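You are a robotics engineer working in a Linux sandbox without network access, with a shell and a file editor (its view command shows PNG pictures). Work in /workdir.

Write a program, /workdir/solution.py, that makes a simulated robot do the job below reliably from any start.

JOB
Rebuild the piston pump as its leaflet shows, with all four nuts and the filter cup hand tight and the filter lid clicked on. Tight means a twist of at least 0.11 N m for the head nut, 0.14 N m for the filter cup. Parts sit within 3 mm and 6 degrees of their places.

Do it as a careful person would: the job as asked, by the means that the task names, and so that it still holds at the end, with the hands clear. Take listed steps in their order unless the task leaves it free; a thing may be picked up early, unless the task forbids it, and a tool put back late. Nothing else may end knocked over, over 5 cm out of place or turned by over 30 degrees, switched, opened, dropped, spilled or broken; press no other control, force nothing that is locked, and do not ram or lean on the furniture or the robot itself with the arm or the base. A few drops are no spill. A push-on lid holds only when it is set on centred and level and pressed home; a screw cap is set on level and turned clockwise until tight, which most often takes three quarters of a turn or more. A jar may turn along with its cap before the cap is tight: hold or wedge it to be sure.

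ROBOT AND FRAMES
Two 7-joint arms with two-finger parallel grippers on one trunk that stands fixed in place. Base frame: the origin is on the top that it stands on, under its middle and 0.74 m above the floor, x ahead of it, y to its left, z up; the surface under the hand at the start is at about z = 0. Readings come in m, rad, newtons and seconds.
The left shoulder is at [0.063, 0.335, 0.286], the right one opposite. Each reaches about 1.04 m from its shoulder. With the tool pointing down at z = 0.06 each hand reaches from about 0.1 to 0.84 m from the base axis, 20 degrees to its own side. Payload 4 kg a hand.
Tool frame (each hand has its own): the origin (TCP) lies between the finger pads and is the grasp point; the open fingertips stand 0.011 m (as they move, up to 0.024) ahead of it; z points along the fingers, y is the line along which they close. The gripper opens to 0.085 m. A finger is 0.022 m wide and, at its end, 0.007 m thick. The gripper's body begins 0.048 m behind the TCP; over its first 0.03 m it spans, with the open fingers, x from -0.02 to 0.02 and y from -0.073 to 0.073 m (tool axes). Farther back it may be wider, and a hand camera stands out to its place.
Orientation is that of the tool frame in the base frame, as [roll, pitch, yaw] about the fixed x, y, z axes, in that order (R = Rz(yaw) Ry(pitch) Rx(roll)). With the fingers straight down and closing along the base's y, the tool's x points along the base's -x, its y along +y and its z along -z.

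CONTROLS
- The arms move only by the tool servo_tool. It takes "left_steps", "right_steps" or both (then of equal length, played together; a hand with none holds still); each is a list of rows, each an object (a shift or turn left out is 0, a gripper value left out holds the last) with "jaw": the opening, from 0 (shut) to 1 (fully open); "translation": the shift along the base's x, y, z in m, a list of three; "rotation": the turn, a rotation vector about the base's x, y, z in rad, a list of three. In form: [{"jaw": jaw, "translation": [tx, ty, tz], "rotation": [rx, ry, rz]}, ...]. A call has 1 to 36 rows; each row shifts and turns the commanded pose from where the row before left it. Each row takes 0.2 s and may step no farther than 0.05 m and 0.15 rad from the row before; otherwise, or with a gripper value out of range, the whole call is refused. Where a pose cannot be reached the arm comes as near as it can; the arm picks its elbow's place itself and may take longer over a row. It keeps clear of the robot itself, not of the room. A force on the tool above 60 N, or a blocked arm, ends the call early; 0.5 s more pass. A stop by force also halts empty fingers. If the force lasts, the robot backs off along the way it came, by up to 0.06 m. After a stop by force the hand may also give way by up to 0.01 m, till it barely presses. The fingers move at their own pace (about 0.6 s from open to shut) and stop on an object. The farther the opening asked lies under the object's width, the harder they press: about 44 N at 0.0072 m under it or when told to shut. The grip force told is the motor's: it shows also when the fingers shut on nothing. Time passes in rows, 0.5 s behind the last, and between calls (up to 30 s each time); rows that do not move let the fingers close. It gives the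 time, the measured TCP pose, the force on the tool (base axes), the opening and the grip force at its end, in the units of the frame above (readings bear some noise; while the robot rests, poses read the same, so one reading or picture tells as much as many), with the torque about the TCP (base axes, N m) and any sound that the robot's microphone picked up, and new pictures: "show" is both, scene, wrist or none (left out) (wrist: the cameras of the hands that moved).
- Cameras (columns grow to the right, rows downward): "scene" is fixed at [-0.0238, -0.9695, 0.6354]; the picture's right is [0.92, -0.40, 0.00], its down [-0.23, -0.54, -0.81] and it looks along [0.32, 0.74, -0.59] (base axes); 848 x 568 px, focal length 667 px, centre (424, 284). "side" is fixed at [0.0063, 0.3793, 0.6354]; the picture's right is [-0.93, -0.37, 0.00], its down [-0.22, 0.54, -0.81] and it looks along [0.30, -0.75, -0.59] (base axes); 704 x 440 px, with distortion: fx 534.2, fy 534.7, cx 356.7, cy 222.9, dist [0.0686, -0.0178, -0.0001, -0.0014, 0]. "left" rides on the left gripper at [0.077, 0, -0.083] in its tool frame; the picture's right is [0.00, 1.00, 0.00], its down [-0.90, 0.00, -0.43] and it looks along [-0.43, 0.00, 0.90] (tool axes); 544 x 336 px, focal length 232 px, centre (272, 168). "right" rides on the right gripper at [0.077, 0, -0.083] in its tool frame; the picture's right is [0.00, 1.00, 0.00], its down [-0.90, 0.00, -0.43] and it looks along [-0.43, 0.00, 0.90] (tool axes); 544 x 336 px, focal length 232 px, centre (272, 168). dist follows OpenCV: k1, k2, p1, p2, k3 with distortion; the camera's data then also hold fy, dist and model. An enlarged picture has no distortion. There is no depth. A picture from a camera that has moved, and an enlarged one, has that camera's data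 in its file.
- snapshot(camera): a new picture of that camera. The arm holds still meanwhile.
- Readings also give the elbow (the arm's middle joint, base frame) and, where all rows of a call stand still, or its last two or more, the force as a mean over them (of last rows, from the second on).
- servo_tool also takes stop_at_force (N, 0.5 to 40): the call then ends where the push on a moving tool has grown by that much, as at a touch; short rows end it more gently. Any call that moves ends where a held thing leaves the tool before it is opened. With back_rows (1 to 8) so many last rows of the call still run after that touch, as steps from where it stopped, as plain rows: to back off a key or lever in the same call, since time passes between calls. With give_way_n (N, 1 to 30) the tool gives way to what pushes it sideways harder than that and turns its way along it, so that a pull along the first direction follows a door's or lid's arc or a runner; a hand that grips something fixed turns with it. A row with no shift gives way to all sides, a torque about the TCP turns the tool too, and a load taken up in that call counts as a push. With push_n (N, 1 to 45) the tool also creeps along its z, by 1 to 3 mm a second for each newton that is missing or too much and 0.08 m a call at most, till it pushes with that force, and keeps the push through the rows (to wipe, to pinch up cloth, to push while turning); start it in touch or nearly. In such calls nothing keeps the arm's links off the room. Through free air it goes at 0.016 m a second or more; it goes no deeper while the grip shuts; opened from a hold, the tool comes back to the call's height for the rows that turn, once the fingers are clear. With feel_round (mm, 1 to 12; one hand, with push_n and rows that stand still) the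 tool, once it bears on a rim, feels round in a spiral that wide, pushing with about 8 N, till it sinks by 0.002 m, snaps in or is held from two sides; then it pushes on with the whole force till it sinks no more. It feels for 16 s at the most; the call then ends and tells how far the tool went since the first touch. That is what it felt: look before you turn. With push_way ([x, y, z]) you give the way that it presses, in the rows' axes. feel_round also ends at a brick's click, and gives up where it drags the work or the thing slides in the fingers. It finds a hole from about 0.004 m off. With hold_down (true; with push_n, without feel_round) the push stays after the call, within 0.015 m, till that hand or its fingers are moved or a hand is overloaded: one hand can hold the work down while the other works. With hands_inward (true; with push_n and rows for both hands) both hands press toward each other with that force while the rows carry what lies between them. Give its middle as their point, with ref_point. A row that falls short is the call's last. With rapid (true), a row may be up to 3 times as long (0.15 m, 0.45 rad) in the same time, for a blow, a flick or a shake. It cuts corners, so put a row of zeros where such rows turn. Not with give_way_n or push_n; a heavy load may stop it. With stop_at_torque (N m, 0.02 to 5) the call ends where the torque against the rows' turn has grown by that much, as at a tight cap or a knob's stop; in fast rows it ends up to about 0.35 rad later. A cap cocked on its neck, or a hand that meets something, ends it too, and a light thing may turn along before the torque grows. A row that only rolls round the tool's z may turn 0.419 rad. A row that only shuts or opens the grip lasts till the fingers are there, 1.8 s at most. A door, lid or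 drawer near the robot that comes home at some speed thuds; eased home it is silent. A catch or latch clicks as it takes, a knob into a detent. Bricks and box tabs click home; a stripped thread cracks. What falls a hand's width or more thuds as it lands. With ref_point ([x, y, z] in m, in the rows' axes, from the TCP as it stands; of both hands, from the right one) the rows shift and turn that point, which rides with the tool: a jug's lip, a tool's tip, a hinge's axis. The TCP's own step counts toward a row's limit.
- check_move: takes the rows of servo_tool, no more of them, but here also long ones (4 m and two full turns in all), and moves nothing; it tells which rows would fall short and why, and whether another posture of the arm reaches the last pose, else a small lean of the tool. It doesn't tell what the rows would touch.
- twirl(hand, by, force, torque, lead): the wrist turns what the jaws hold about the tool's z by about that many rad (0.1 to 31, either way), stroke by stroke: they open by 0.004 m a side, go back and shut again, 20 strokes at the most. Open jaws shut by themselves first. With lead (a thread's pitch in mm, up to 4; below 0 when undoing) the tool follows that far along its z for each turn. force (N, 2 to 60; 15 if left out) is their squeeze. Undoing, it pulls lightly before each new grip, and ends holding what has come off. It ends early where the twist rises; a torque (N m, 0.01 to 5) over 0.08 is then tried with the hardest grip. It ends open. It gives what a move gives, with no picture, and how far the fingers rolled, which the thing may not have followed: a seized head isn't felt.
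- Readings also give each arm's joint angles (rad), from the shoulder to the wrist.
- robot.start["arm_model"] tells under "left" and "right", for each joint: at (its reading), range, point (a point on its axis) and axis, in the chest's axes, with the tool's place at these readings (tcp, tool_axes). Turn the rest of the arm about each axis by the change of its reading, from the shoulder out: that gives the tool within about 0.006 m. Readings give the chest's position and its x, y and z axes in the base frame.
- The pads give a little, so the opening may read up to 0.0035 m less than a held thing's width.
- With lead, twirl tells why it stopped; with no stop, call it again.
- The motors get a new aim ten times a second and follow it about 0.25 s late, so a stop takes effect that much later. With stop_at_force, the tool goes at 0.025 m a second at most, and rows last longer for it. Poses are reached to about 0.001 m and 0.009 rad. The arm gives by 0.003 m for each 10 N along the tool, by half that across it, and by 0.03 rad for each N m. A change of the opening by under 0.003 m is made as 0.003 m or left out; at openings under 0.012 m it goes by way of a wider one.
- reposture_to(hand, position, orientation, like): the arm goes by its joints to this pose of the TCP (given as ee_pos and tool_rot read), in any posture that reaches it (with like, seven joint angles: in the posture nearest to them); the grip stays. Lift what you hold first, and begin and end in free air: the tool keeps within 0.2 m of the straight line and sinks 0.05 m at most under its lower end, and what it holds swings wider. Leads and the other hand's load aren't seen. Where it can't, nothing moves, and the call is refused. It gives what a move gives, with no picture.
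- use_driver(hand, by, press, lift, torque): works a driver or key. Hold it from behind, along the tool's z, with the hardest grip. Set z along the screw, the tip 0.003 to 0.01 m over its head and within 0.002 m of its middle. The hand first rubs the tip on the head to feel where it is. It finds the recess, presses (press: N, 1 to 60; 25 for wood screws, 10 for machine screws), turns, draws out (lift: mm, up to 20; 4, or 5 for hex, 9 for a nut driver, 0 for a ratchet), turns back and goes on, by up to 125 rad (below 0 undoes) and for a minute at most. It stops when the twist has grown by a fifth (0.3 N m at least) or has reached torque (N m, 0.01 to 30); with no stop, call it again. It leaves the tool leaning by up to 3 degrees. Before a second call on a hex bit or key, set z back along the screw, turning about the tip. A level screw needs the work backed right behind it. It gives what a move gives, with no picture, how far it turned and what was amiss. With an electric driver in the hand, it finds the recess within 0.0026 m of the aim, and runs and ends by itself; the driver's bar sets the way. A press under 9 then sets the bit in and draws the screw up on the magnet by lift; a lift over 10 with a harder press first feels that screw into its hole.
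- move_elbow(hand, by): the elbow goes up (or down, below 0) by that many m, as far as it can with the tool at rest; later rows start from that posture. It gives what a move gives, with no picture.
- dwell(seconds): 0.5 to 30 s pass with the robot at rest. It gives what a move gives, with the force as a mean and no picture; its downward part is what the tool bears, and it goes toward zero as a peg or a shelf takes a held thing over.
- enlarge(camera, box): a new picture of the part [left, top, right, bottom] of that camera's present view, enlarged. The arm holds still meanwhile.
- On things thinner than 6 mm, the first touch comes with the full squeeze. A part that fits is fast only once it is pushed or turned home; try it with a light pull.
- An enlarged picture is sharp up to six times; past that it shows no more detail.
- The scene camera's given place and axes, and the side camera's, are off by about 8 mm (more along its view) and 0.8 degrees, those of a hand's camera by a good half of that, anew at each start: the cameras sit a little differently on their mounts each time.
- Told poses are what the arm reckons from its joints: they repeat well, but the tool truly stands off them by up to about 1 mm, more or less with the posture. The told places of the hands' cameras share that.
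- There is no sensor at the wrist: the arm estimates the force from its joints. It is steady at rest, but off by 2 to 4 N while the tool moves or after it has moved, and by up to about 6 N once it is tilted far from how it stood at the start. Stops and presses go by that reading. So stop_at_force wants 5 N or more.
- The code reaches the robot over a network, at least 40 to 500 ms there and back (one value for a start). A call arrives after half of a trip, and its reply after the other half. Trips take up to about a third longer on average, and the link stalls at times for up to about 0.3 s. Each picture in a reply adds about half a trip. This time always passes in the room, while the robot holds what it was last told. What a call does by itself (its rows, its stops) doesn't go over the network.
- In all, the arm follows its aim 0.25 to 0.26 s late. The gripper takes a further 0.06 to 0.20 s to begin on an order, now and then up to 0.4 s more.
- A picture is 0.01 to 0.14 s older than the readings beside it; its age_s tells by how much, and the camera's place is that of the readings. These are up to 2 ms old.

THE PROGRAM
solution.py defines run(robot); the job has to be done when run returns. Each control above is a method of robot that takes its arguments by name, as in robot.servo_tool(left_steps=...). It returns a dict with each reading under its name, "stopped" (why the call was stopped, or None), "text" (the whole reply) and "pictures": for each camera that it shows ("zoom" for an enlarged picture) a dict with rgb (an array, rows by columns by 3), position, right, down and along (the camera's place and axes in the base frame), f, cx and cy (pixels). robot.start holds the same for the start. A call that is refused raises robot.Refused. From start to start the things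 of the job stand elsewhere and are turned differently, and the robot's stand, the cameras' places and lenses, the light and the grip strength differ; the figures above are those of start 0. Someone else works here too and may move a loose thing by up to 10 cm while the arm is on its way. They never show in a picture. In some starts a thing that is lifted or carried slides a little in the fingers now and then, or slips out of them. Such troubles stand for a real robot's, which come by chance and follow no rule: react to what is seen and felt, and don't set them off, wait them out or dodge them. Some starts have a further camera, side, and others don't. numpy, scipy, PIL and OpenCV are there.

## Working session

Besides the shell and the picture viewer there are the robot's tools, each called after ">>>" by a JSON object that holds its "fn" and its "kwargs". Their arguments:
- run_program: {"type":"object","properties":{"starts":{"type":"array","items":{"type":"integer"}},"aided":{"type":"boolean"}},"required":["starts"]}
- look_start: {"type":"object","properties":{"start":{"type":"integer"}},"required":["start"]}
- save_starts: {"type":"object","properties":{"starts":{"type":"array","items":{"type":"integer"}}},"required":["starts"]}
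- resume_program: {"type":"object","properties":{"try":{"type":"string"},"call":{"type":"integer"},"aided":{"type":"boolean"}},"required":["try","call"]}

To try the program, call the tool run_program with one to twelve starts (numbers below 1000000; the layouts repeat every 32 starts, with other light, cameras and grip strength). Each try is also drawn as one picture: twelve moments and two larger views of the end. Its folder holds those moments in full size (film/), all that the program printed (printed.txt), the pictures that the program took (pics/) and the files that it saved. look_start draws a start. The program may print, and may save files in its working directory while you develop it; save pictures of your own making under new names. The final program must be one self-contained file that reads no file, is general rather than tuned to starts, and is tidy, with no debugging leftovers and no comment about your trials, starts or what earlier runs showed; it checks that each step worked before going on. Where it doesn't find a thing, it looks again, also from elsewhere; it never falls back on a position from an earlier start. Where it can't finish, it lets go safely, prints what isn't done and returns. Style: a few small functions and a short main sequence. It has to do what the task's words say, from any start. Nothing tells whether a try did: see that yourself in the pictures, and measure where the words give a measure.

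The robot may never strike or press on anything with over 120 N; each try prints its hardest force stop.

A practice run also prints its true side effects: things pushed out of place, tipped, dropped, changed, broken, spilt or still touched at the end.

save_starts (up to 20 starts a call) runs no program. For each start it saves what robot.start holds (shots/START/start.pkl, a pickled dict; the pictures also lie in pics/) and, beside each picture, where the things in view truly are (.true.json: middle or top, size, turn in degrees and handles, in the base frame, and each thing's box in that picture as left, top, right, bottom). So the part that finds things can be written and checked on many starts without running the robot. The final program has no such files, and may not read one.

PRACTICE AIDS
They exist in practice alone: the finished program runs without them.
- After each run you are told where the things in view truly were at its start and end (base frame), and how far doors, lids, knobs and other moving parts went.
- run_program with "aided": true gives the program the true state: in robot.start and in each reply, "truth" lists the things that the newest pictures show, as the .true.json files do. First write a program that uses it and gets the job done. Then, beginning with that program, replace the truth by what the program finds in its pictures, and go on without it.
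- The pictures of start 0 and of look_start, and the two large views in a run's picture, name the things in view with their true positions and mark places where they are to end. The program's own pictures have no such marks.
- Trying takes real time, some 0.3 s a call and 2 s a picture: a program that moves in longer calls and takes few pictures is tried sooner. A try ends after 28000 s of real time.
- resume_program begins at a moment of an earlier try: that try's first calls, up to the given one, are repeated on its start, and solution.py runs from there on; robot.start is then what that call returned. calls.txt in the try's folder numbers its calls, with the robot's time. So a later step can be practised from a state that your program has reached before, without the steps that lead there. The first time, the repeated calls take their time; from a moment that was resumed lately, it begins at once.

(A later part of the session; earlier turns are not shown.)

```bash
cd /workdir; cat src/a_geom.py src/b_parts.py
```

```text
"""Rebuilds the piston pump with the right arm and its hand camera.

Lengths are in mm, angles in rad and poses are 4 x 4 matrices in the base frame.
"""
import contextlib
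import functools
import itertools
from dataclasses import dataclass, replace

import cv2
import numpy as np
from scipy import ndimage
from scipy.spatial.transform import Rotation

# ---------------------------------------------------------------- geometry

UP = np.array([0.0, 0.0, 1.0])
inv, norm = np.linalg.inv, np.linalg.norm


def pose(at=(0, 0, 0), turn=(0, 0, 0)):
    matrix = np.eye(4)
    matrix[:3, :3], matrix[:3, 3] = cv2.Rodrigues(np.array(turn, float))[0], at
    return matrix


def apply(matrix, points):
    return np.asarray(points) @ matrix[:3, :3].T + matrix[:3, 3]


def moved(matrix, shift=(0, 0, 0), turn=(0, 0, 0)):
    """The pose turned about its own origin and shifted, both in base axes."""
    return pose(matrix[:3, 3] + shift, turn) @ pose(-matrix[:3, 3]) @ matrix


def turn_between(a, b):
    return Rotation.from_matrix(b[:3, :3] @ a[:3, :3].T).as_rotvec()


def wrap(angle):
    return (angle + np.pi) % (2 * np.pi) - np.pi


def heading(angle):
    return np.array([np.cos(angle), np.sin(angle), 0.0])


def bearing(vector):
    return np.arctan2(vector[1], vector[0])


def disc(width, x=0, y=0, sides=32):
    angles = np.arange(sides) * 2 * np.pi / sides
    return np.c_[x + width / 2 * np.cos(angles), y + width / 2 * np.sin(angles)]


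def slab(length, width, cut=0, x=0, y=0):
    """A rectangle with its corners cut."""
    a, b = length / 2, width / 2
    half = [(a, b - cut), (a - cut, b), (cut - a, b), (-a, b - cut)] if cut else [(a, b), (-a, b)]
    return np.r_[half, -np.array(half)] + (x, y)


class Shape:
    """Convex upright prisms (outline, bottom, top), and outlines (outline, height, facing) on their faces."""

    def __init__(self, solids, marks=()):
        self.solids, self.marks = list(solids), list(marks)
        self.corners = [np.array([(*p, z) for p in outline for z in ends]) for outline, *ends in solids]
        self.top = max(top for _, _, top in solids)
        bulks = [np.ptp(corners, axis=0).prod() for corners in self.corners]
        self.middle = np.average([corners.mean(0) for corners in self.corners], 0, bulks)
        self.radius = norm(np.vstack(self.corners) - self.middle, axis=1).max()
        self.planes, rows = [], []

        def edge(a, b, face, other, limb=False):
            count = max(1, round(norm(b - a) / (0.35 + self.radius / 22)))
            for t in (np.arange(count) + 0.5) / count:
                rows.append(np.r_[a + t * (b - a), (b - a) / norm(b - a), face, other, limb])

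        for outline, bottom, top in solids:
            flat = np.c_[outline, np.zeros(len(outline))]
            ahead = np.roll(flat, -1, 0)
            sides = np.cross(ahead - flat, UP) / norm(ahead - flat, axis=1)[:, None]
            self.planes.append((np.r_[sides, [UP, -UP]], np.r_[(sides * flat).sum(1), top, -bottom]))
            for a, b, side, before in zip(flat, ahead, sides, np.roll(sides, 1, 0)):
                edge(a + top * UP, b + top * UP, UP, side)
                edge(a + bottom * UP, b + bottom * UP, -UP, side)
                edge(a + bottom * UP, a + top * UP, side, before, len(outline) > 8)
        for outline, height, facing in marks:
            flat = np.c_[outline, np.full(len(outline), height)]
            for a, b in zip(flat, np.roll(flat, -1, 0)):
                edge(a, b, facing * UP, facing * UP)
        self.edges = np.array(rows)

    def hides(self, points, eye):
        """Which points lie behind the shape, seen from the eye (all in the shape's frame)."""
        hidden = np.zeros(len(points), bool)
        for normals, offsets in self.planes:
            start, rate = points @ normals.T - offsets + 0.1, (eye - points) @ normals.T + 1e-9
            enter = np.where(rate < 0, -start / rate, 0).max(1)
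            hidden |= np.maximum(enter, 0) < np.where(rate > 0, -start / rate, 1).min(1)
        return hidden

    def distance(self, points):
        """About how far the nearest of the points is from the shape (below 0 inside it)."""
        return min((points @ normals.T - offsets).max(1).min() for normals, offsets in self.planes)

    def visible_edges(self, eye):
        """Points on the edges that the eye sees, and the edges' directions there."""
        points, along, face, other, limb = np.split(self.edges, [3, 6, 9, 12], axis=1)
        front, other_front = ((eye - points) * face).sum(1) > 0, ((eye - points) * other).sum(1) > 0
        seen = np.where(limb[:, 0] > 0, front != other_front, front | other_front)
        seen[seen] = ~self.hides(points[seen], eye)
        return points[seen], along[seen]


# ---------------------------------------------------------------- the things on the bench

# Sets of weights on a pixel's log colour, taken relative to the bench's. Each gives about 1 for that paint.
GREY, RED, BRASS = [(-2.6, 0, 2.6)], [(1, -2, 1)], [(-3, 6, -3)]
COPPER, BROWN = [(3.5, -2.3, -1.2), (1.5, 4.5, -6)], [(10, -20, 10), (20, -20, 0)]
UPRIGHT, LYING, UPSIDE_DOWN = ANY_SIDE = 0, np.pi / 2, np.pi
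FLAT_SIDES = UPRIGHT, UPSIDE_DOWN


@dataclass(eq=False)
class Kind:
    name: str
    shape: Shape
    paint: list
    period: float = 0     # the turn about its axis after which it looks the same; 0 for round ones
    tips: float = 0       # how high on it the fingertips end
    tilts: tuple = (UPRIGHT,)

    def resting(self, at, yaw, tilt=UPRIGHT, spin=0):
        """The pose in which it lies with its middle over this point of a level surface."""
        turned = pose(turn=yaw * UP) @ pose(turn=(tilt, 0, 0)) @ pose(turn=spin * UP)
        offset = np.r_[apply(turned, self.shape.middle)[:2], apply(turned, np.vstack(self.shape.corners))[:, 2].min()]
        return pose(at - offset) @ turned


@dataclass(eq=False)
class Thing:
    kind: Kind
    where: np.ndarray
    score: float = 1.0

    @property
    def middle(self):
        return apply(self.where, self.kind.shape.middle)

    @property
    def corners(self):
        return apply(self.where, np.vstack(self.kind.shape.corners))

    @property
    def yaw(self):
        return bearing(self.where[:, 0])

    @property
    def foot(self):
        return self.corners[:, 2].min()

    @property
    def tilt(self):
        return np.arccos(np.clip(self.where[2, 2], -1, 1))

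    def width(self, tool):
        """How wide its main body is between the fingers of a hand in this pose."""
        return np.ptp(apply(self.where, self.kind.shape.corners[0]) @ tool[:3, 1])

    def distance(self, points):
        return self.kind.shape.distance(apply(inv(self.where), points))

    def covers(self, other):
        """Whether the two stand in one place."""
        return self.distance([(*other.middle[:2], z) for z in (5, 15, other.middle[2])]) < 3

    def add(self, part):
        """Takes a part that now sits on this thing into its shape."""
        on = inv(self.where) @ part.where
        own, new = self.kind.shape, part.kind.shape
        solids = [(outline @ on[:2, :2].T + on[:2, 3], low + on[2, 3], top + on[2, 3]) for outline, low, top in new.solids]
        marks = [(outline @ on[:2, :2].T + on[:2, 3], height + on[2, 3], facing) for outline, height, facing in new.marks]
        self.kind = replace(self.kind, shape=Shape(own.solids + solids, own.marks + marks))


STUDS = [(30, 19), (-30, -19), (30, -19), (-30, 19)]
POCKETS = [(11.5, 0), (-11.5, 0)]
DECK = slab(78, 56, 4)


def stud_holes(*heights):
    return [(disc(7.1, *stud, 16), z, 1 if z else -1) for stud in STUDS for z in heights]


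CRANKCASE = Kind("crankcase", Shape(
    [(slab(132, 108, 8), 0, 12), (slab(96, 76, 10), 12, 50)] + [(disc(5.7, *stud, 10), 50, 133.3) for stud in STUDS],
    [(disc(30), 50, 1)]), RED, np.pi)
CYLINDER = Kind("finned cylinder", Shape(
    [(DECK, 0, 44)], stud_holes(0, 44) + [(disc(39), 44, 1), (disc(39), 0, -1)]), GREY, np.pi, 24)
PISTON = Kind("piston", Shape(
    [(disc(37.7), 40.2, 61.6), (disc(36.5), 61.3, 65.9), (disc(37.8), 56.4, 57.6), (disc(37.8), 60.4, 61.6),
     (disc(8.7, sides=12), 0, 38), (disc(12, sides=12), 2.8, 9)], [(disc(35.8), 38, -1)]), GREY, 0, 50, (UPRIGHT, LYING))
CROWN = Shape([(disc(36.9), 65.6, 65.8)])       # all that shows of the piston in its bore
PLATE = Kind("valve plate", Shape(
    [(DECK, 0, 8)], stud_holes(0, 8) + [(disc(16.2, *at, 20), 8, 1) for at in POCKETS]), BRASS, np.pi, 1.5, FLAT_SIDES)
VALVE = Kind("disc valve", Shape(
    [(disc(15), 0.9, 14.2), (disc(12.6), 0, 0.9), (disc(6.1, sides=12), 15, 16.6)], [(disc(13.2), 15, 1)]),
    COPPER, 0, 6, ANY_SIDE)
HEAD = Kind("cylinder head", Shape(
    [(DECK, 0, 20), (disc(20, sides=16), 20, 26), (disc(11.5, sides=12), 26, 34.5)],
    stud_holes(0, 20)), GREY, np.pi, 4)
NUT = Kind("head nut", Shape(
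    [(disc(14.8, sides=6), 1.7, 16), (disc(15, sides=18), 0.2, 1.7)],
    [(disc(6.6, sides=16), 16, 1), (disc(6.6, sides=16), 0.2, -1)]), GREY, np.pi / 3, 6, ANY_SIDE)
CUP = Kind("filter cup", Shape(
    [(disc(50), 0, 30)], [(disc(44), 30, 1), (disc(12, sides=16), 0, -1)]), GREY, 0, 12, ANY_SIDE)
FILTER = Kind("pleated filter", Shape(
    [(disc(42), 23.9, 25.7), (disc(42), 0.3, 2.1), (disc(40.2), 2.1, 23.9)],
    [(disc(22.9), 25.7, 1), (disc(22.9), 0.3, -1)]), COPPER, 0, 17, (UPRIGHT, LYING))
LID = Kind("filter lid", Shape(
    [(disc(57), 0, 14.5)], [(disc(22), 18, 1)] * 3 + [(disc(51), 0, -1)]),       # its white spot tells its top
    GREY, 0, 3, FLAT_SIDES)
PARTS = [CYLINDER, PISTON, PLATE, VALVE, VALVE, HEAD, NUT, NUT, NUT, NUT, CUP, FILTER, LID]
BULKY = [CYLINDER, PLATE, HEAD, CUP, FILTER, LID]

NUT_BLOCK = Kind("nut block", Shape([(slab(150, 104), 0, 11)]), BROWN, np.pi)
PISTON_BLOCK = Kind("piston block", Shape([(slab(60, 60), 0, 31)], [(disc(14, sides=16), 31, 1)]), BROWN, np.pi / 2)
PLATE_REST = Kind("plate rest", Shape([(slab(90, 39), 0, 11.5)]), BROWN, np.pi)
LEAFLET = Kind("leaflet", Shape(
    [(slab(24, 420, x=12), 0, 16)] + [(slab(193 - x, 420, x=(193 + x) / 2), 0, 1.37 * (x + 12)) for x in range(12, 190, 24)]),
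    GREY, 2 * np.pi)
PULLEY = Kind("pulley", Shape([(slab(56, 14, y=63), 3, 59)]), GREY)        # in the crankcase's frame
WALL = Kind("wall", Shape([(slab(100, 2400, x=455), 0, 1000)]), GREY)          # behind the crankcase
POLE = Thing(Kind("camera pole", Shape(
    [(disc(104), 0, 95), (slab(150, 64), 60, 115), (slab(100, 56, x=-30), 115, 280)]), GREY), np.eye(4))
```

```bash
cd /workdir; cat src/c_fit.py src/d_find.py; cat dev/wrap.py; cat build.py
```

```text
# ---------------------------------------------------------------- pictures and model fitting

def sample(image, pixels):
    pixels = np.atleast_3d(pixels.astype(np.float32)).reshape(len(pixels), -1, 2)
    return cv2.remap(image, pixels, None, cv2.INTER_LINEAR, borderMode=cv2.BORDER_REPLICATE)


def contrast(change, level):
    """Relative change of colour. Hue counts most, since grain and shadows hardly alter it."""
    change = change / (level + 20)
    bright = change.mean(-1, keepdims=True)
    return np.sqrt(bright[..., 0] ** 2 + 4 * ((change - bright) ** 2).sum(-1))


class View:
    """A picture of the hand camera, with the camera's pose and the things that may hide others in it."""

    def __init__(self, picture, mount):
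        self.rgb = picture["rgb"].astype(np.float32)
        self.focal, self.centre = picture["f"], np.array([picture["cx"], picture["cy"]]) - 0.5
        self.told = pose(np.array(picture["position"]) * 1000)
        self.told[:3, :3] = Rotation.from_matrix(np.c_[picture["right"], picture["down"], picture["along"]]).as_matrix()
        self.camera, self.screens, self.ridge_maps = self.told @ mount, [], {}

    def project(self, points):
        local = apply(inv(self.camera), points)
        return self.focal * local[..., :2] / np.maximum(local[..., 2:], 1) + self.centre

    def lift(self, pixel, height):
        """The point at this height that the pixel shows."""
        ray = self.camera[:3, :3] @ np.r_[(np.array(pixel) - self.centre) / self.focal, 1]
        return self.camera[:3, 3] + ray * (height - self.camera[2, 3]) / ray[2]

    def scale(self, point):
        """Pixels per mm at a point."""
        return self.focal / max(apply(inv(self.camera), point)[2], 1)

    def shows(self, points, margin=3):
        pixels = self.project(points)
        inside = ((pixels > margin) & (pixels < np.array(self.rgb.shape[1::-1]) - margin)).all(-1)
        for screen in self.screens:
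            own = inv(screen.where)
            inside[inside] = ~screen.kind.shape.hides(apply(own, points[inside]), apply(own, self.camera[:3, 3]))
        return inside

    def edges(self, shape, where):
        """The shape's visible edge points, their pixels and the edges' normals in the picture."""
        points, along = shape.visible_edges(apply(inv(where), self.camera[:3, 3]))
        points, along = apply(where, points), along @ where[:3, :3].T
        pixels = self.project(points)
        step = self.project(points + along) - pixels
        length = norm(step, axis=1)
        keep = self.shows(points) & (length > 0.25 * self.scale(where[:3, 3]))
        return points[keep], pixels[keep], step[keep, ::-1] * (1, -1) / length[keep, None]

    def ridges(self, blur):
        """Edge strength (0 to 1) across each of eight directions."""
        if blur not in self.ridge_maps:
            soft = cv2.GaussianBlur(self.rgb, None, blur)
            dy, dx = np.gradient(soft * 2.5 * blur, axis=(0, 1))
            strong = np.array([contrast(dx * c + dy * s, soft) for c, s, _ in
                               (heading(k * np.pi / 8).astype(np.float32) for k in range(8))])
            strong = np.maximum(strong - 0.7 * np.roll(strong, 4, 0), 0)
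            self.ridge_maps[blur] = strong / (strong + 0.2)
        return self.ridge_maps[blur]

    def match(self, pixels, normals, reach):
        """How far along each normal the picture's edge lies, and how clear it is (0 to 1)."""
        steps = np.arange(-int(reach) - 3, int(reach) + 4)
        line = pixels[:, None] + steps[:, None] * normals[:, None]
        aside = normals[:, None, ::-1] * (1, -1)
        colours = sum(sample(self.rgb, line + k * aside) for k in (-1, 0, 1)) / 3
        colours = ndimage.gaussian_filter1d(colours, 0.8, axis=1)
        strength = contrast(1.5 * (colours[:, 2:] - colours[:, :-2]), colours.mean(1, keepdims=True))
        left, mid, right = strength[:, :-2], strength[:, 1:-1], strength[:, 2:]
        shift = steps[2:-2] + 0.5 * (right - left) / np.maximum(2 * mid - left - right, 1e-6)
        clear = np.where((mid >= left) & (mid > right), mid ** 2 / (mid ** 2 + 0.15 ** 2), 0)
        best = np.arange(len(pixels)), (clear / (1 + (shift / reach) ** 2)).argmax(1)
        return np.clip(shift[best], -reach - 2, reach + 2), clear[best]


def brightness(views, points):
    return np.median(np.vstack([sample(view.rgb, view.project(points)[None])[0][view.shows(points)] for view in views]))


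def search(view, shape, guesses, reach):
    """Slides each guessed pose level by up to reach; gives the one whose edges lie best on the picture's."""
    best = 0, guesses[0]
    for where in guesses:
        middle = apply(where, shape.middle)
        span = reach * view.scale(middle)
        stride = 1 if span < 14 else 2 if span < 50 else 3
        _, pixels, normals = view.edges(shape, where)
        if len(pixels) < 12:
            continue
        thin = slice(None, None, 1 + len(pixels) // 160)
        ways = np.round(np.arctan2(normals[thin, 1], normals[thin, 0]) * 8 / np.pi).astype(int) % 8
        steps = np.arange(-int(span / stride) - 1, int(span / stride) + 2) * stride
        maps = view.ridges(0.3 + 0.7 * stride)
        columns, rows = (np.clip(np.round(pixels[thin, k]).astype(int)[:, None] + steps, 0, maps.shape[2 - k] - 1)
                         for k in (0, 1))
        scores = maps[ways[:, None, None], rows[:, :, None], columns[:, None, :]].mean(0)
        row, column = np.unravel_index(scores.argmax(), scores.shape)
        if scores.max() > best[0]:
            pixel = view.project(middle) + (steps[column], steps[row])
            best = scores.max(), moved(where, view.lift(pixel, middle[2]) - middle)
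    return best[1]


def edge_equations(view, shape, where, reach):
    """Weighted rows that tie a small shift and turn of the shape to the edges found, and how well these agree."""
    points, pixels, normals = view.edges(shape, where)
    if len(points) < 12:
        return np.zeros((0, 3)), np.zeros((0, 3)), np.zeros(0), 0.0
    shift, clear = view.match(pixels, normals, reach)
    local = apply(inv(view.camera), points)
    slope = np.c_[normals, -(normals * local[:, :2]).sum(1) / local[:, 2]] * view.focal / local[:, 2:]
    weight = np.sqrt(clear / (1 + (shift / (0.4 * reach)) ** 2))
    agreement = np.mean(clear * np.exp(-(shift / max(1.2, 0.25 * view.scale(where[:3, 3]))) ** 2))
    return points, slope @ view.camera[:3, :3].T * weight[:, None], shift * weight, agreement


FLAT, LEVEL, FREE = (1, 1, 0, 0, 0, 1), (1, 1, 1, 0, 0, 1), (1, 1, 1, 1, 1, 1)


def refine(views, shape, where, freedom=LEVEL, reaches=(6, 4, 3, 2, 2), held=None):
    """Fits the pose (its free shifts and turns, in base axes) to the edges. Gives it and their agreement.

    A held thing is tied to the pose in which it was gripped: firmly sideways, and loosely where it can slide or turn.
    """
    for reach in reaches:
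        middle, stiffness, off = apply(where, shape.middle), np.full(6, 0.5), np.zeros(6)
        if held is not None:
            off = np.r_[middle - apply(held, shape.middle), turn_between(held, where) * shape.radius]
            stiffness = 3 * views[0].scale(middle) ** 2 / (1 + (off * (0, 0, 1, 1, 1, 1) / 1.5) ** 2)
        points, slopes, shifts, agreements = zip(*(edge_equations(view, shape, where, reach) for view in views))
        points, slopes, shifts = np.vstack(points), np.vstack(slopes), np.concatenate(shifts)
        rows = np.c_[slopes, np.cross(points - middle, slopes) / shape.radius] * freedom
        step = np.linalg.solve(rows.T @ rows + np.diag(stiffness), rows.T @ shifts - stiffness * off)
        where = pose(middle + step[:3], step[3:] / shape.radius) @ pose(-middle) @ where
    return where, np.mean(agreements)


def fit_near(view, shape, where):
    """Like refine, for a shape close before a camera that may be well off its told place, along its view too."""
    ray = where[:3, 3] - view.camera[:3, 3]
    guesses = [search(view, shape, [moved(where, share * ray)], 14) for share in np.arange(-0.15, 0.16, 0.025)]
    return max((refine([view], shape, guess, reaches=(6, 5, 4, 3, 2, 2)) for guess in guesses), key=lambda fit: fit[1])


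def fit_mount(views, shape, where, told, seen):
    """Fits how the camera sits on the hand to a shape on the bench, whose pose is fitted too.

    A point on the hand, whose place in the camera's frame is told, has to come out where it is seen.
    In each view the arm may stand a little off its told place.
    """
    mount, errors = np.eye(4), np.zeros((len(views), 3))
    stiffness = np.repeat([0.01, 0.01, 0.05, 2, 5], [3, 3, 3, 3, errors.size])
    across = 40 * np.c_[np.eye(2), -seen[:2] / seen[2]]
    for slide, reach in zip((25, 20, 12, 6, 0, 0, 0, 0, 0, 0), (5, 5, 5, 4, 5, 4, 3, 2, 2, 2)):
        point = apply(inv(mount), told)
        rows = [np.c_[np.zeros((2, 6)), across, np.cross(point, across) / 100, np.zeros((2, errors.size))]]
        shifts = [across @ point]
        for view, error, own in zip(views, errors, np.eye(len(views)) * (not slide)):
            view.camera, there = view.told @ mount, moved(where, error)
            near = search(view, shape, [there], slide) if slide else there
            points, slopes, shift, _ = edge_equations(view, shape, near, reach)
            local, local_slopes = apply(inv(view.camera), points), slopes @ view.camera[:3, :3]
            rows.append(np.c_[np.c_[slopes, np.cross(points - where[:3, 3], slopes) / 100] * FLAT,
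                              -local_slopes, -np.cross(local, local_slopes) / 100, np.kron(own, slopes)])
            shifts.append(shift + slopes @ (near - there)[:3, 3])
        rows, shifts = np.vstack(rows), np.concatenate(shifts)
        off = np.r_[np.zeros(6), mount[:3, 3], 100 * turn_between(np.eye(4), mount), errors.ravel()]
        step = np.linalg.solve(rows.T @ rows + np.diag(stiffness), rows.T @ shifts - stiffness * off)
        where, mount = moved(where, step[:3], step[3:6] / 100), mount @ pose(step[6:9], step[9:12] / 100)
        errors += step[12:].reshape(-1, 3)
    return mount, where


# ---------------------------------------------------------------- finding things

CELL, CORNER, CELLS = 2, np.array([-120, -860]), (420, 620)
LEVELS = (0, 11.5)      # a part stands on the bench or on one of the blocks


def paint_map(views, paint, height):
    """A plan of the bench that tells how much of this paint the views show at this height."""
    bench = np.median(np.log([view.rgb[::8, ::8] + 10 for view in views]), (0, 1, 2))
    plane = np.array([[CELL, 0, CORNER[0]], [0, CELL, CORNER[1]], [0, 0, height], [0, 0, 1]])
    total = 0
    for view in views:
        tint = np.log(cv2.GaussianBlur(view.rgb, None, 0.7) + 10) - bench
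        likeness = np.clip((tint @ np.transpose(paint)).min(2), 0, 1)
        clear = np.ones(likeness.shape, np.float32)
        for corners in (apply(screen.where, solid) for screen in view.screens for solid in screen.kind.shape.corners):
            if apply(inv(view.camera), corners)[:, 2].min() > 5:
                cv2.fillConvexPoly(clear, cv2.convexHull(view.project(corners).astype(np.int32)), 0)
        lens = np.c_[view.focal * np.eye(3, 2), np.r_[view.centre, 1]]
        total += cv2.warpPerspective(np.dstack([likeness * clear, clear]).astype(np.float32),
                                     lens @ inv(view.camera)[:3] @ plane, CELLS,
                                     flags=cv2.INTER_LINEAR | cv2.WARP_INVERSE_MAP)
    return total[..., 0] / np.maximum(total[..., 1], 1)


def spots(views, kind, count, yaws, tilt=UPRIGHT):
    """The places (x, y, yaw, strength) where a patch of the kind's paint has the outline of its main body."""
    outline, _, top = kind.shape.solids[0]
    half = int(norm(outline, axis=1).max() / CELL) + 8
    plan = paint_map(views, kind.paint, 0.7 * np.ptp(outline[:, 1]) if tilt == LYING else top)
    responses = []
    for yaw in yaws:
        corners = apply(pose(turn=yaw * UP), kind.shape.corners[0])[::2, :2] / CELL + half
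        inside = cv2.fillConvexPoly(np.zeros((2 * half + 1,) * 2), (corners * 16).astype(np.int32), 1, shift=4)
        gap = ndimage.distance_transform_edt(1 - inside)
        ring = (gap > 1.5) & (gap < 6)
        responses.append(cv2.filter2D(plan, -1, inside / inside.sum() - ring / ring.sum(), borderType=0))
    best, turn = np.max(responses, 0), np.argmax(responses, 0)
    rows, columns = np.nonzero((best == ndimage.maximum_filter(best, half)) & (best > 0.12))
    found = np.c_[np.c_[columns, rows] * CELL + CORNER, yaws[turn[rows, columns]], best[rows, columns]]
    return found[np.argsort(-found[:, 3])[:count]]


def best_views(views, thing):
    """The views that show most of the thing, the nearest first."""
    shares = np.array([view.shows(thing.corners).mean() for view in views])
    views = [view for view, share in zip(views, shares) if share >= max(0.9 * shares.max(), 0.4)]
    return sorted(views, key=lambda view: -view.scale(thing.middle))


def identify(views, kind, at, yaw, reach, tilts):
    """The thing of this kind near the place that agrees best with the views, on whichever level and side it lies."""
    found = [Thing(kind, kind.resting(np.r_[at[:2], 0], yaw, tilts[0]), 0.0)]
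    views = best_views(views, found[0])
    for level, tilt in itertools.product(LEVELS if kind in PARTS else [0], tilts if views else []):
        where, fine = kind.resting(np.r_[at[:2], level], yaw, tilt), np.arange(-4, 5) * 1.5 / kind.shape.radius
        for turns in (np.arange(30) * np.pi / 15, fine) if tilt == LYING else [fine if kind.period else [0]]:
            middle = apply(where, kind.shape.middle)
            where = search(views[0], kind.shape, [pose(middle, turn * UP) @ pose(-middle) @ where for turn in turns], reach)
        where, score = refine(views, kind.shape, where, FLAT)
        found.append(Thing(kind, where, score * (1 - 0.028 * tilt)))
    return max(found, key=lambda thing: thing.score)


def tumbled(views, near, reach):
    """Like identify, for a thing near this one that may lean or lie any way up, on the bench or high on the pump."""
    def evidence(thing):
        edges = sum(len(view.edges(shape, thing.where)[0]) for view in views)
        return (thing.score - 0.3) * edges ** 0.5 * (1 - 0.03 * thing.tilt) * (0.9 * level - 5 < thing.foot < level + 55)

    kind, shape, views, guesses = near.kind, near.kind.shape, best_views(views, near), [[near.where]]
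    level = near.foot * (near.foot > 40)
    if not views:
        return Thing(kind, near.where, 0.0)
    for tilt in np.linspace(0, np.pi, 9):
        for spin in np.linspace(0, kind.period, max(round(2.5 * kind.period * np.sin(tilt)), 1), endpoint=False):
            guesses.append([kind.resting((*near.middle[:2], level), k * np.pi / 12, tilt, spin) for k in range(24)])
    found = [Thing(kind, *refine(views[:3], shape, search(view, shape, turned, reach), FREE, (14, 10, 7, 5)))
             for turned in guesses for view in views[:2]]
    found = [Thing(kind, *refine(views, shape, thing.where, FREE)) for thing in sorted(found, key=evidence)[-8:]]
    return max(found, key=evidence)


def find(views, kinds):
    """The things of these kinds that the views may show, the likeliest first. Those listed rule out others in their places."""
    found, kept, sure = [], [], []
    for kind, tilt in [(kind, tilt) for kind in dict.fromkeys(kinds) for tilt in kind.tilts if tilt != UPSIDE_DOWN]:
        yaws = np.arange(0, kind.period, 0.1) if kind.period > 1.1 else np.zeros(1)
        for x, y, yaw, strength in spots(views, kind, 10 + 3 * kinds.count(kind), yaws, tilt):
            found.append(identify(views, kind, (x, y), yaw, 12, [tilt]))
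            found[-1].score *= min(1, 0.5 + strength) * (0.87 if tilt else 1)
    for thing in sorted(found, key=lambda thing: -thing.score):
        alike = [other for other in kept if other.kind is thing.kind]
        if thing.score > 0.25 and not any(other.covers(thing) for other in sure + alike):
            kept.append(thing)
            sure += [thing] if len(alike) < kinds.count(thing.kind) else []
    return kept


def find_tumbled(views, kind, pump, known):
    """Fits the kind, any way up, to the pump's top and to patches of its paint that known things don't account for."""
    places = [Thing(kind, kind.resting((x, y, 0), yaw)) for x, y, yaw, _ in spots(views, kind, 20, np.arange(0, 3.1, 0.2))]
    places = [place for place in places if kind in BULKY and not any(other.covers(place) for other in known)]
    found = [tumbled(views, place, 22) for place in places[:6]]
    deck = max(top for outline, _, top in pump.kind.shape.solids if np.ptp(outline[:, 0]) > 40)
    for level in {deck, pump.kind.shape.top if kind in BULKY else deck}:
        thing = tumbled(views, Thing(kind, kind.resting((*pump.middle[:2], level), pump.yaw)), 32)
        found += [thing] if thing.score > 0.45 and pump.distance([thing.middle]) > 3 else []
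    return [replace(thing, score=0.85 * thing.score) for thing in found]


def find_leaflet(views, pump):
    """The leaflet stands on a wedge behind the pump and faces the robot; it is found by its lower edge."""
    found = spots(views, LEAFLET, 9, np.arange(-0.3, 0.31, 0.03))
    found = sorted(found[(found[:, 3] > 0.2) & (found[:, 0] > pump[0, 3])], key=lambda spot: norm(spot[:2] - pump[:2, 3]))
    return [Thing(LEAFLET, pose((x, y, 0), yaw * UP)) for x, y, yaw, _ in found[:1]]




# ================= development wrapper
import pickle, time, traceback, os
np.set_printoptions(suppress=True, precision=2, linewidth=220)
LOGF = open('log.txt', 'w'); SHOTS = []; NV = [0]; SPY = [None]
def log(*a): LOGF.write(' '.join(str(x) for x in a) + '\n'); LOGF.flush()
def print(*a): log('PRINT', *a)
class Spy:
    def __init__(s, r): s.r = r; s.start = r.start; s.Refused = r.Refused; s.n = 0; s.truth = []
    def __getattr__(s, n):
        def f(**k):
            s.n += 1
            if time.time() - T0 > LIMIT: raise TimeoutError('real time limit')
            try: r = getattr(s.r, n)(**k)
            except s.Refused as e: log('REFUSED', n, e); raise
            if n == 'enlarge':
                s.truth = r.get('truth', []); SHOTS.append(dict(r['pictures']['zoom'], truth=s.truth))
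            elif n == 'check_move':
                if 'fall short' in r['text']: log('  #%d' % s.n, 'check', r['text'][:300].replace('\n', ' | '))
            elif 'clock' in r:
                o = {a: b for a, b in k.items() if 'steps' not in a}
                extra = [l for l in r['text'].split('\n') if not l.startswith(('left', 'right_', 'chest', 'clock', 'right joints', 'truth'))]
                log('  #%d' % s.n, r['clock'], n[:5], len(k.get('right_steps', [])), o or '', np.array(r['right_ee_pos']) * 1e3, 'F', r['right_wrist_force'], 'Mz', r['right_moment'][2], 'w', '%.1f' % (r['right_gripper_width'] * 1e3), r['right_grasp_force'], '|q', np.array(r['right_joint angles']), 'el', r['right_elbow'][2], '|', *extra)
            return r
        return f
def show(v, shape, where, name):
    im = v.rgb.astype(np.uint8).copy()
    for p in v.edges(shape, where)[1]: cv2.circle(im, tuple((p * 16).round().astype(int).tolist()), 10, (0, 255, 0), -1, cv2.LINE_AA, 4)
    NV[0] += 1; cv2.putText(im, '%d %s' % (NV[0], name), (4, 14), 0, 0.5, (255, 255, 0)); cv2.imwrite('v%03d.jpg' % NV[0], im[..., ::-1]); return NV[0]
def desc(w): return '%s yaw %.1f tilt %s' % (w[:3, 3], np.degrees(bearing(w[:, 0])), np.degrees(w[:2, 2]))
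_refine = refine; LASTS = [0]
def refine(views, shape, where, freedom=LEVEL, reaches=(6, 4, 3, 2, 2), held=None):
    w, s = _refine(views, shape, where, freedom, reaches, held)
    caller = __import__('sys')._getframe(1); who = caller.f_code.co_name
    if who in ('seen_on_pump', 'measure_pump', 'measure_load', 'recognise'):
        n = show(views[0], shape, w, who + ' %.2f' % s)
        log(' fit', n, who, desc(w), 'score %.2f' % s, '' if held is None else 'off %s' % (apply(w, shape.middle) - apply(held, shape.middle)))
    return w, s
_identify = identify
def identify(views, kind, at, yaw, reach, tilts):
    t = _identify(views, kind, at, yaw, reach, tilts)
    if __import__('sys')._getframe(1).f_code.co_name != 'find':
        log(' fit', 'hover', kind.name, desc(t.where), 'moved', t.middle - at, 'score %.2f' % t.score, 'SIDE %d' % (t.tilt / LYING), ['%.2f' % _identify(views, kind, at, yaw, reach, [k]).score for k in tilts if len(tilts) > 1])
    return t
_tumbled = tumbled
def tumbled(views, near, reach):
    t = _tumbled(views, near, reach); n = show(views[0], t.kind.shape, t.where, 'tumbled %.2f' % t.score) if len(views) == 1 else ''
    log(' fit', n, 'tumbled', t.kind.name, t.middle, 'tilt %.2f foot %.1f score %.2f' % (t.tilt, t.foot, t.score)); return t
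_fit_near = fit_near
def fit_near(view, shape, where):
    w, s = _fit_near(view, shape, where); log(' calib fingers %.2f' % s, show(view, shape, w, 'fingers')); return w, s
_fit_mount = fit_mount
def fit_mount(views, shape, where, told, seen):
    m, w = _fit_mount(views, shape, where, told, seen); q = apply(inv(m), told)
    log(' calib', seen / seen[2] * q[2] - q, '%.1f' % (seen[2] - q[2]), ['%.2f' % edge_equations(v, shape, w, 2)[3] for v in views]); return m, w
_measure_load = Bench.measure_load
def measure_load(self):
    before = self.load and self.load.where; t = _measure_load(self)
    if np.abs(self.load.where - before).max() > 0.7: log(' slid', self.load.middle - apply(self.taken, self.load.kind.shape.middle), 'turn %.2f score %.2f' % (norm(turn_between(self.taken, self.load.where)), self.load.score))
    return t
Bench.measure_load = measure_load
_survey = Bench.survey
def survey(self, sought=None):
    a = len(SHOTS); log('SURVEY'); _survey(self, sought)
    pickle.dump(dict(shots=SHOTS[a:], mount=self.arm.mount), open('survey%d.pkl' % self.surveys, 'wb'))
    log(' mount', self.arm.mount[:3, 3], turn_between(np.eye(4), self.arm.mount) * 1e3, 'pump', desc(self.pump.where))
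    for k in [*dict.fromkeys(self.wanted), NUT_BLOCK, PISTON_BLOCK, LEAFLET]:
        log(' found', k.name, *['%.2f@%.0f,%.0f,%.0f%s' % (t.score, *t.middle, '(%.1f)' % t.tilt if t.tilt else '') for t in self.things if t.kind is k and (t.score > 0.4 or k is LEAFLET)])
Bench.survey = survey
KK = {k.name: k for k in PARTS + [NUT_BLOCK, PISTON_BLOCK, LEAFLET]}
_persevere = persevere
def persevere(bench, step):
    i = [s is step for s in STEPS].index(True); sh = bench.pump.kind.shape
    log('STEP', i, step.kind.name, 'call', SPY[0].n, 'real %.0f' % (time.time() - T0)); del SHOTS[:]
    pickle.dump(dict(step=i, mount=bench.arm.mount, shoulder=bench.arm.shoulder, lens=bench.arm.lens, pump=(sh.solids, sh.marks, bench.pump.where), things=[(t.kind.name, t.where, t.score) for t in bench.things], surveys=bench.surveys), open('state%d.pkl' % i, 'wb'))
    try: return _persevere(bench, step)
    finally:
        if KEEP: pickle.dump(SHOTS, open('shots%d.pkl' % i, 'wb'))
if NOSCREW:
    for _s in [s for s in STEPS if s.kind is NUT][NOSCREW - 1:]: _s.fasten, _s.seat = None, (*_s.seat[:2], 128)
_run = run; T0 = time.time()
def run(robot):
    SPY[0] = robot = Spy(robot)
    try:
        if not RESUME: return _run(robot)
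        S = pickle.loads(RESUME); arm = Arm.__new__(Arm); arm.heard = ''; arm.robot, arm.side, arm.mount, arm.shoulder, arm.lens = robot, 'right', S['mount'], S['shoulder'], S['lens']
        arm.call('dwell', seconds=0.5); bench = Bench(arm); bench.calibrated, bench.surveys, bench.wanted = True, S['surveys'], PARTS[S['step']:]
        bench.pump = Thing(replace(CRANKCASE, shape=Shape(*S['pump'][:2])), S['pump'][2]); bench.wall = Thing(WALL, pose(bench.pump.where[:3, 3])); bench.things = [Thing(KK[n], w, s) for n, w, s in S['things'] if n in KK]
        if 'experiment' in globals(): return experiment(bench, S['step'])
        for step in STEPS[S['step']:LAST]: persevere(bench, step)
    except Exception: log('CRASH', traceback.format_exc())
    finally: log('END real %.0f' % (time.time() - T0))
"""build.py [final] [last=N] [resume=path] [extra=file] [keep=1]"""
import sys,glob
o=dict(a.split('=') if '=' in a else (a,1) for a in sys.argv[1:])
s=''.join(open(f).read() for f in sorted(glob.glob('/workdir/src/[a-z]_*.py')))
if 'final' not in o:
    s+='\nRESUME=%r\nLAST=%s\nKEEP=%s\nNOSCREW=%s\nLIMIT=%s\n'%(open(o['resume'],'rb').read() if 'resume' in o else None,o.get('last'),o.get('keep',0),o.get('noscrew',0),o.get('limit',3000))
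    if 'last' in o and 'resume' not in o: s+='del STEPS[LAST:]\n'
    s+=open('/workdir/dev/wrap.py').read()
    if 'extra' in o: s+=open(o['extra']).read()
compile(s,'solution.py','exec'); open('/workdir/solution.py','w').write(s); print(len(s.split('\n')),'lines')
```

```bash
cd /workdir; python build.py limit=2700; grep -n "far(tool)" src/f_job.py
```

```text
1488 lines
304:    def far(tool):
309:        cost += 15 * (width > 70) + 10 * far(tool) if width < OPEN - 3 else np.inf
316:        if far(tool):
```

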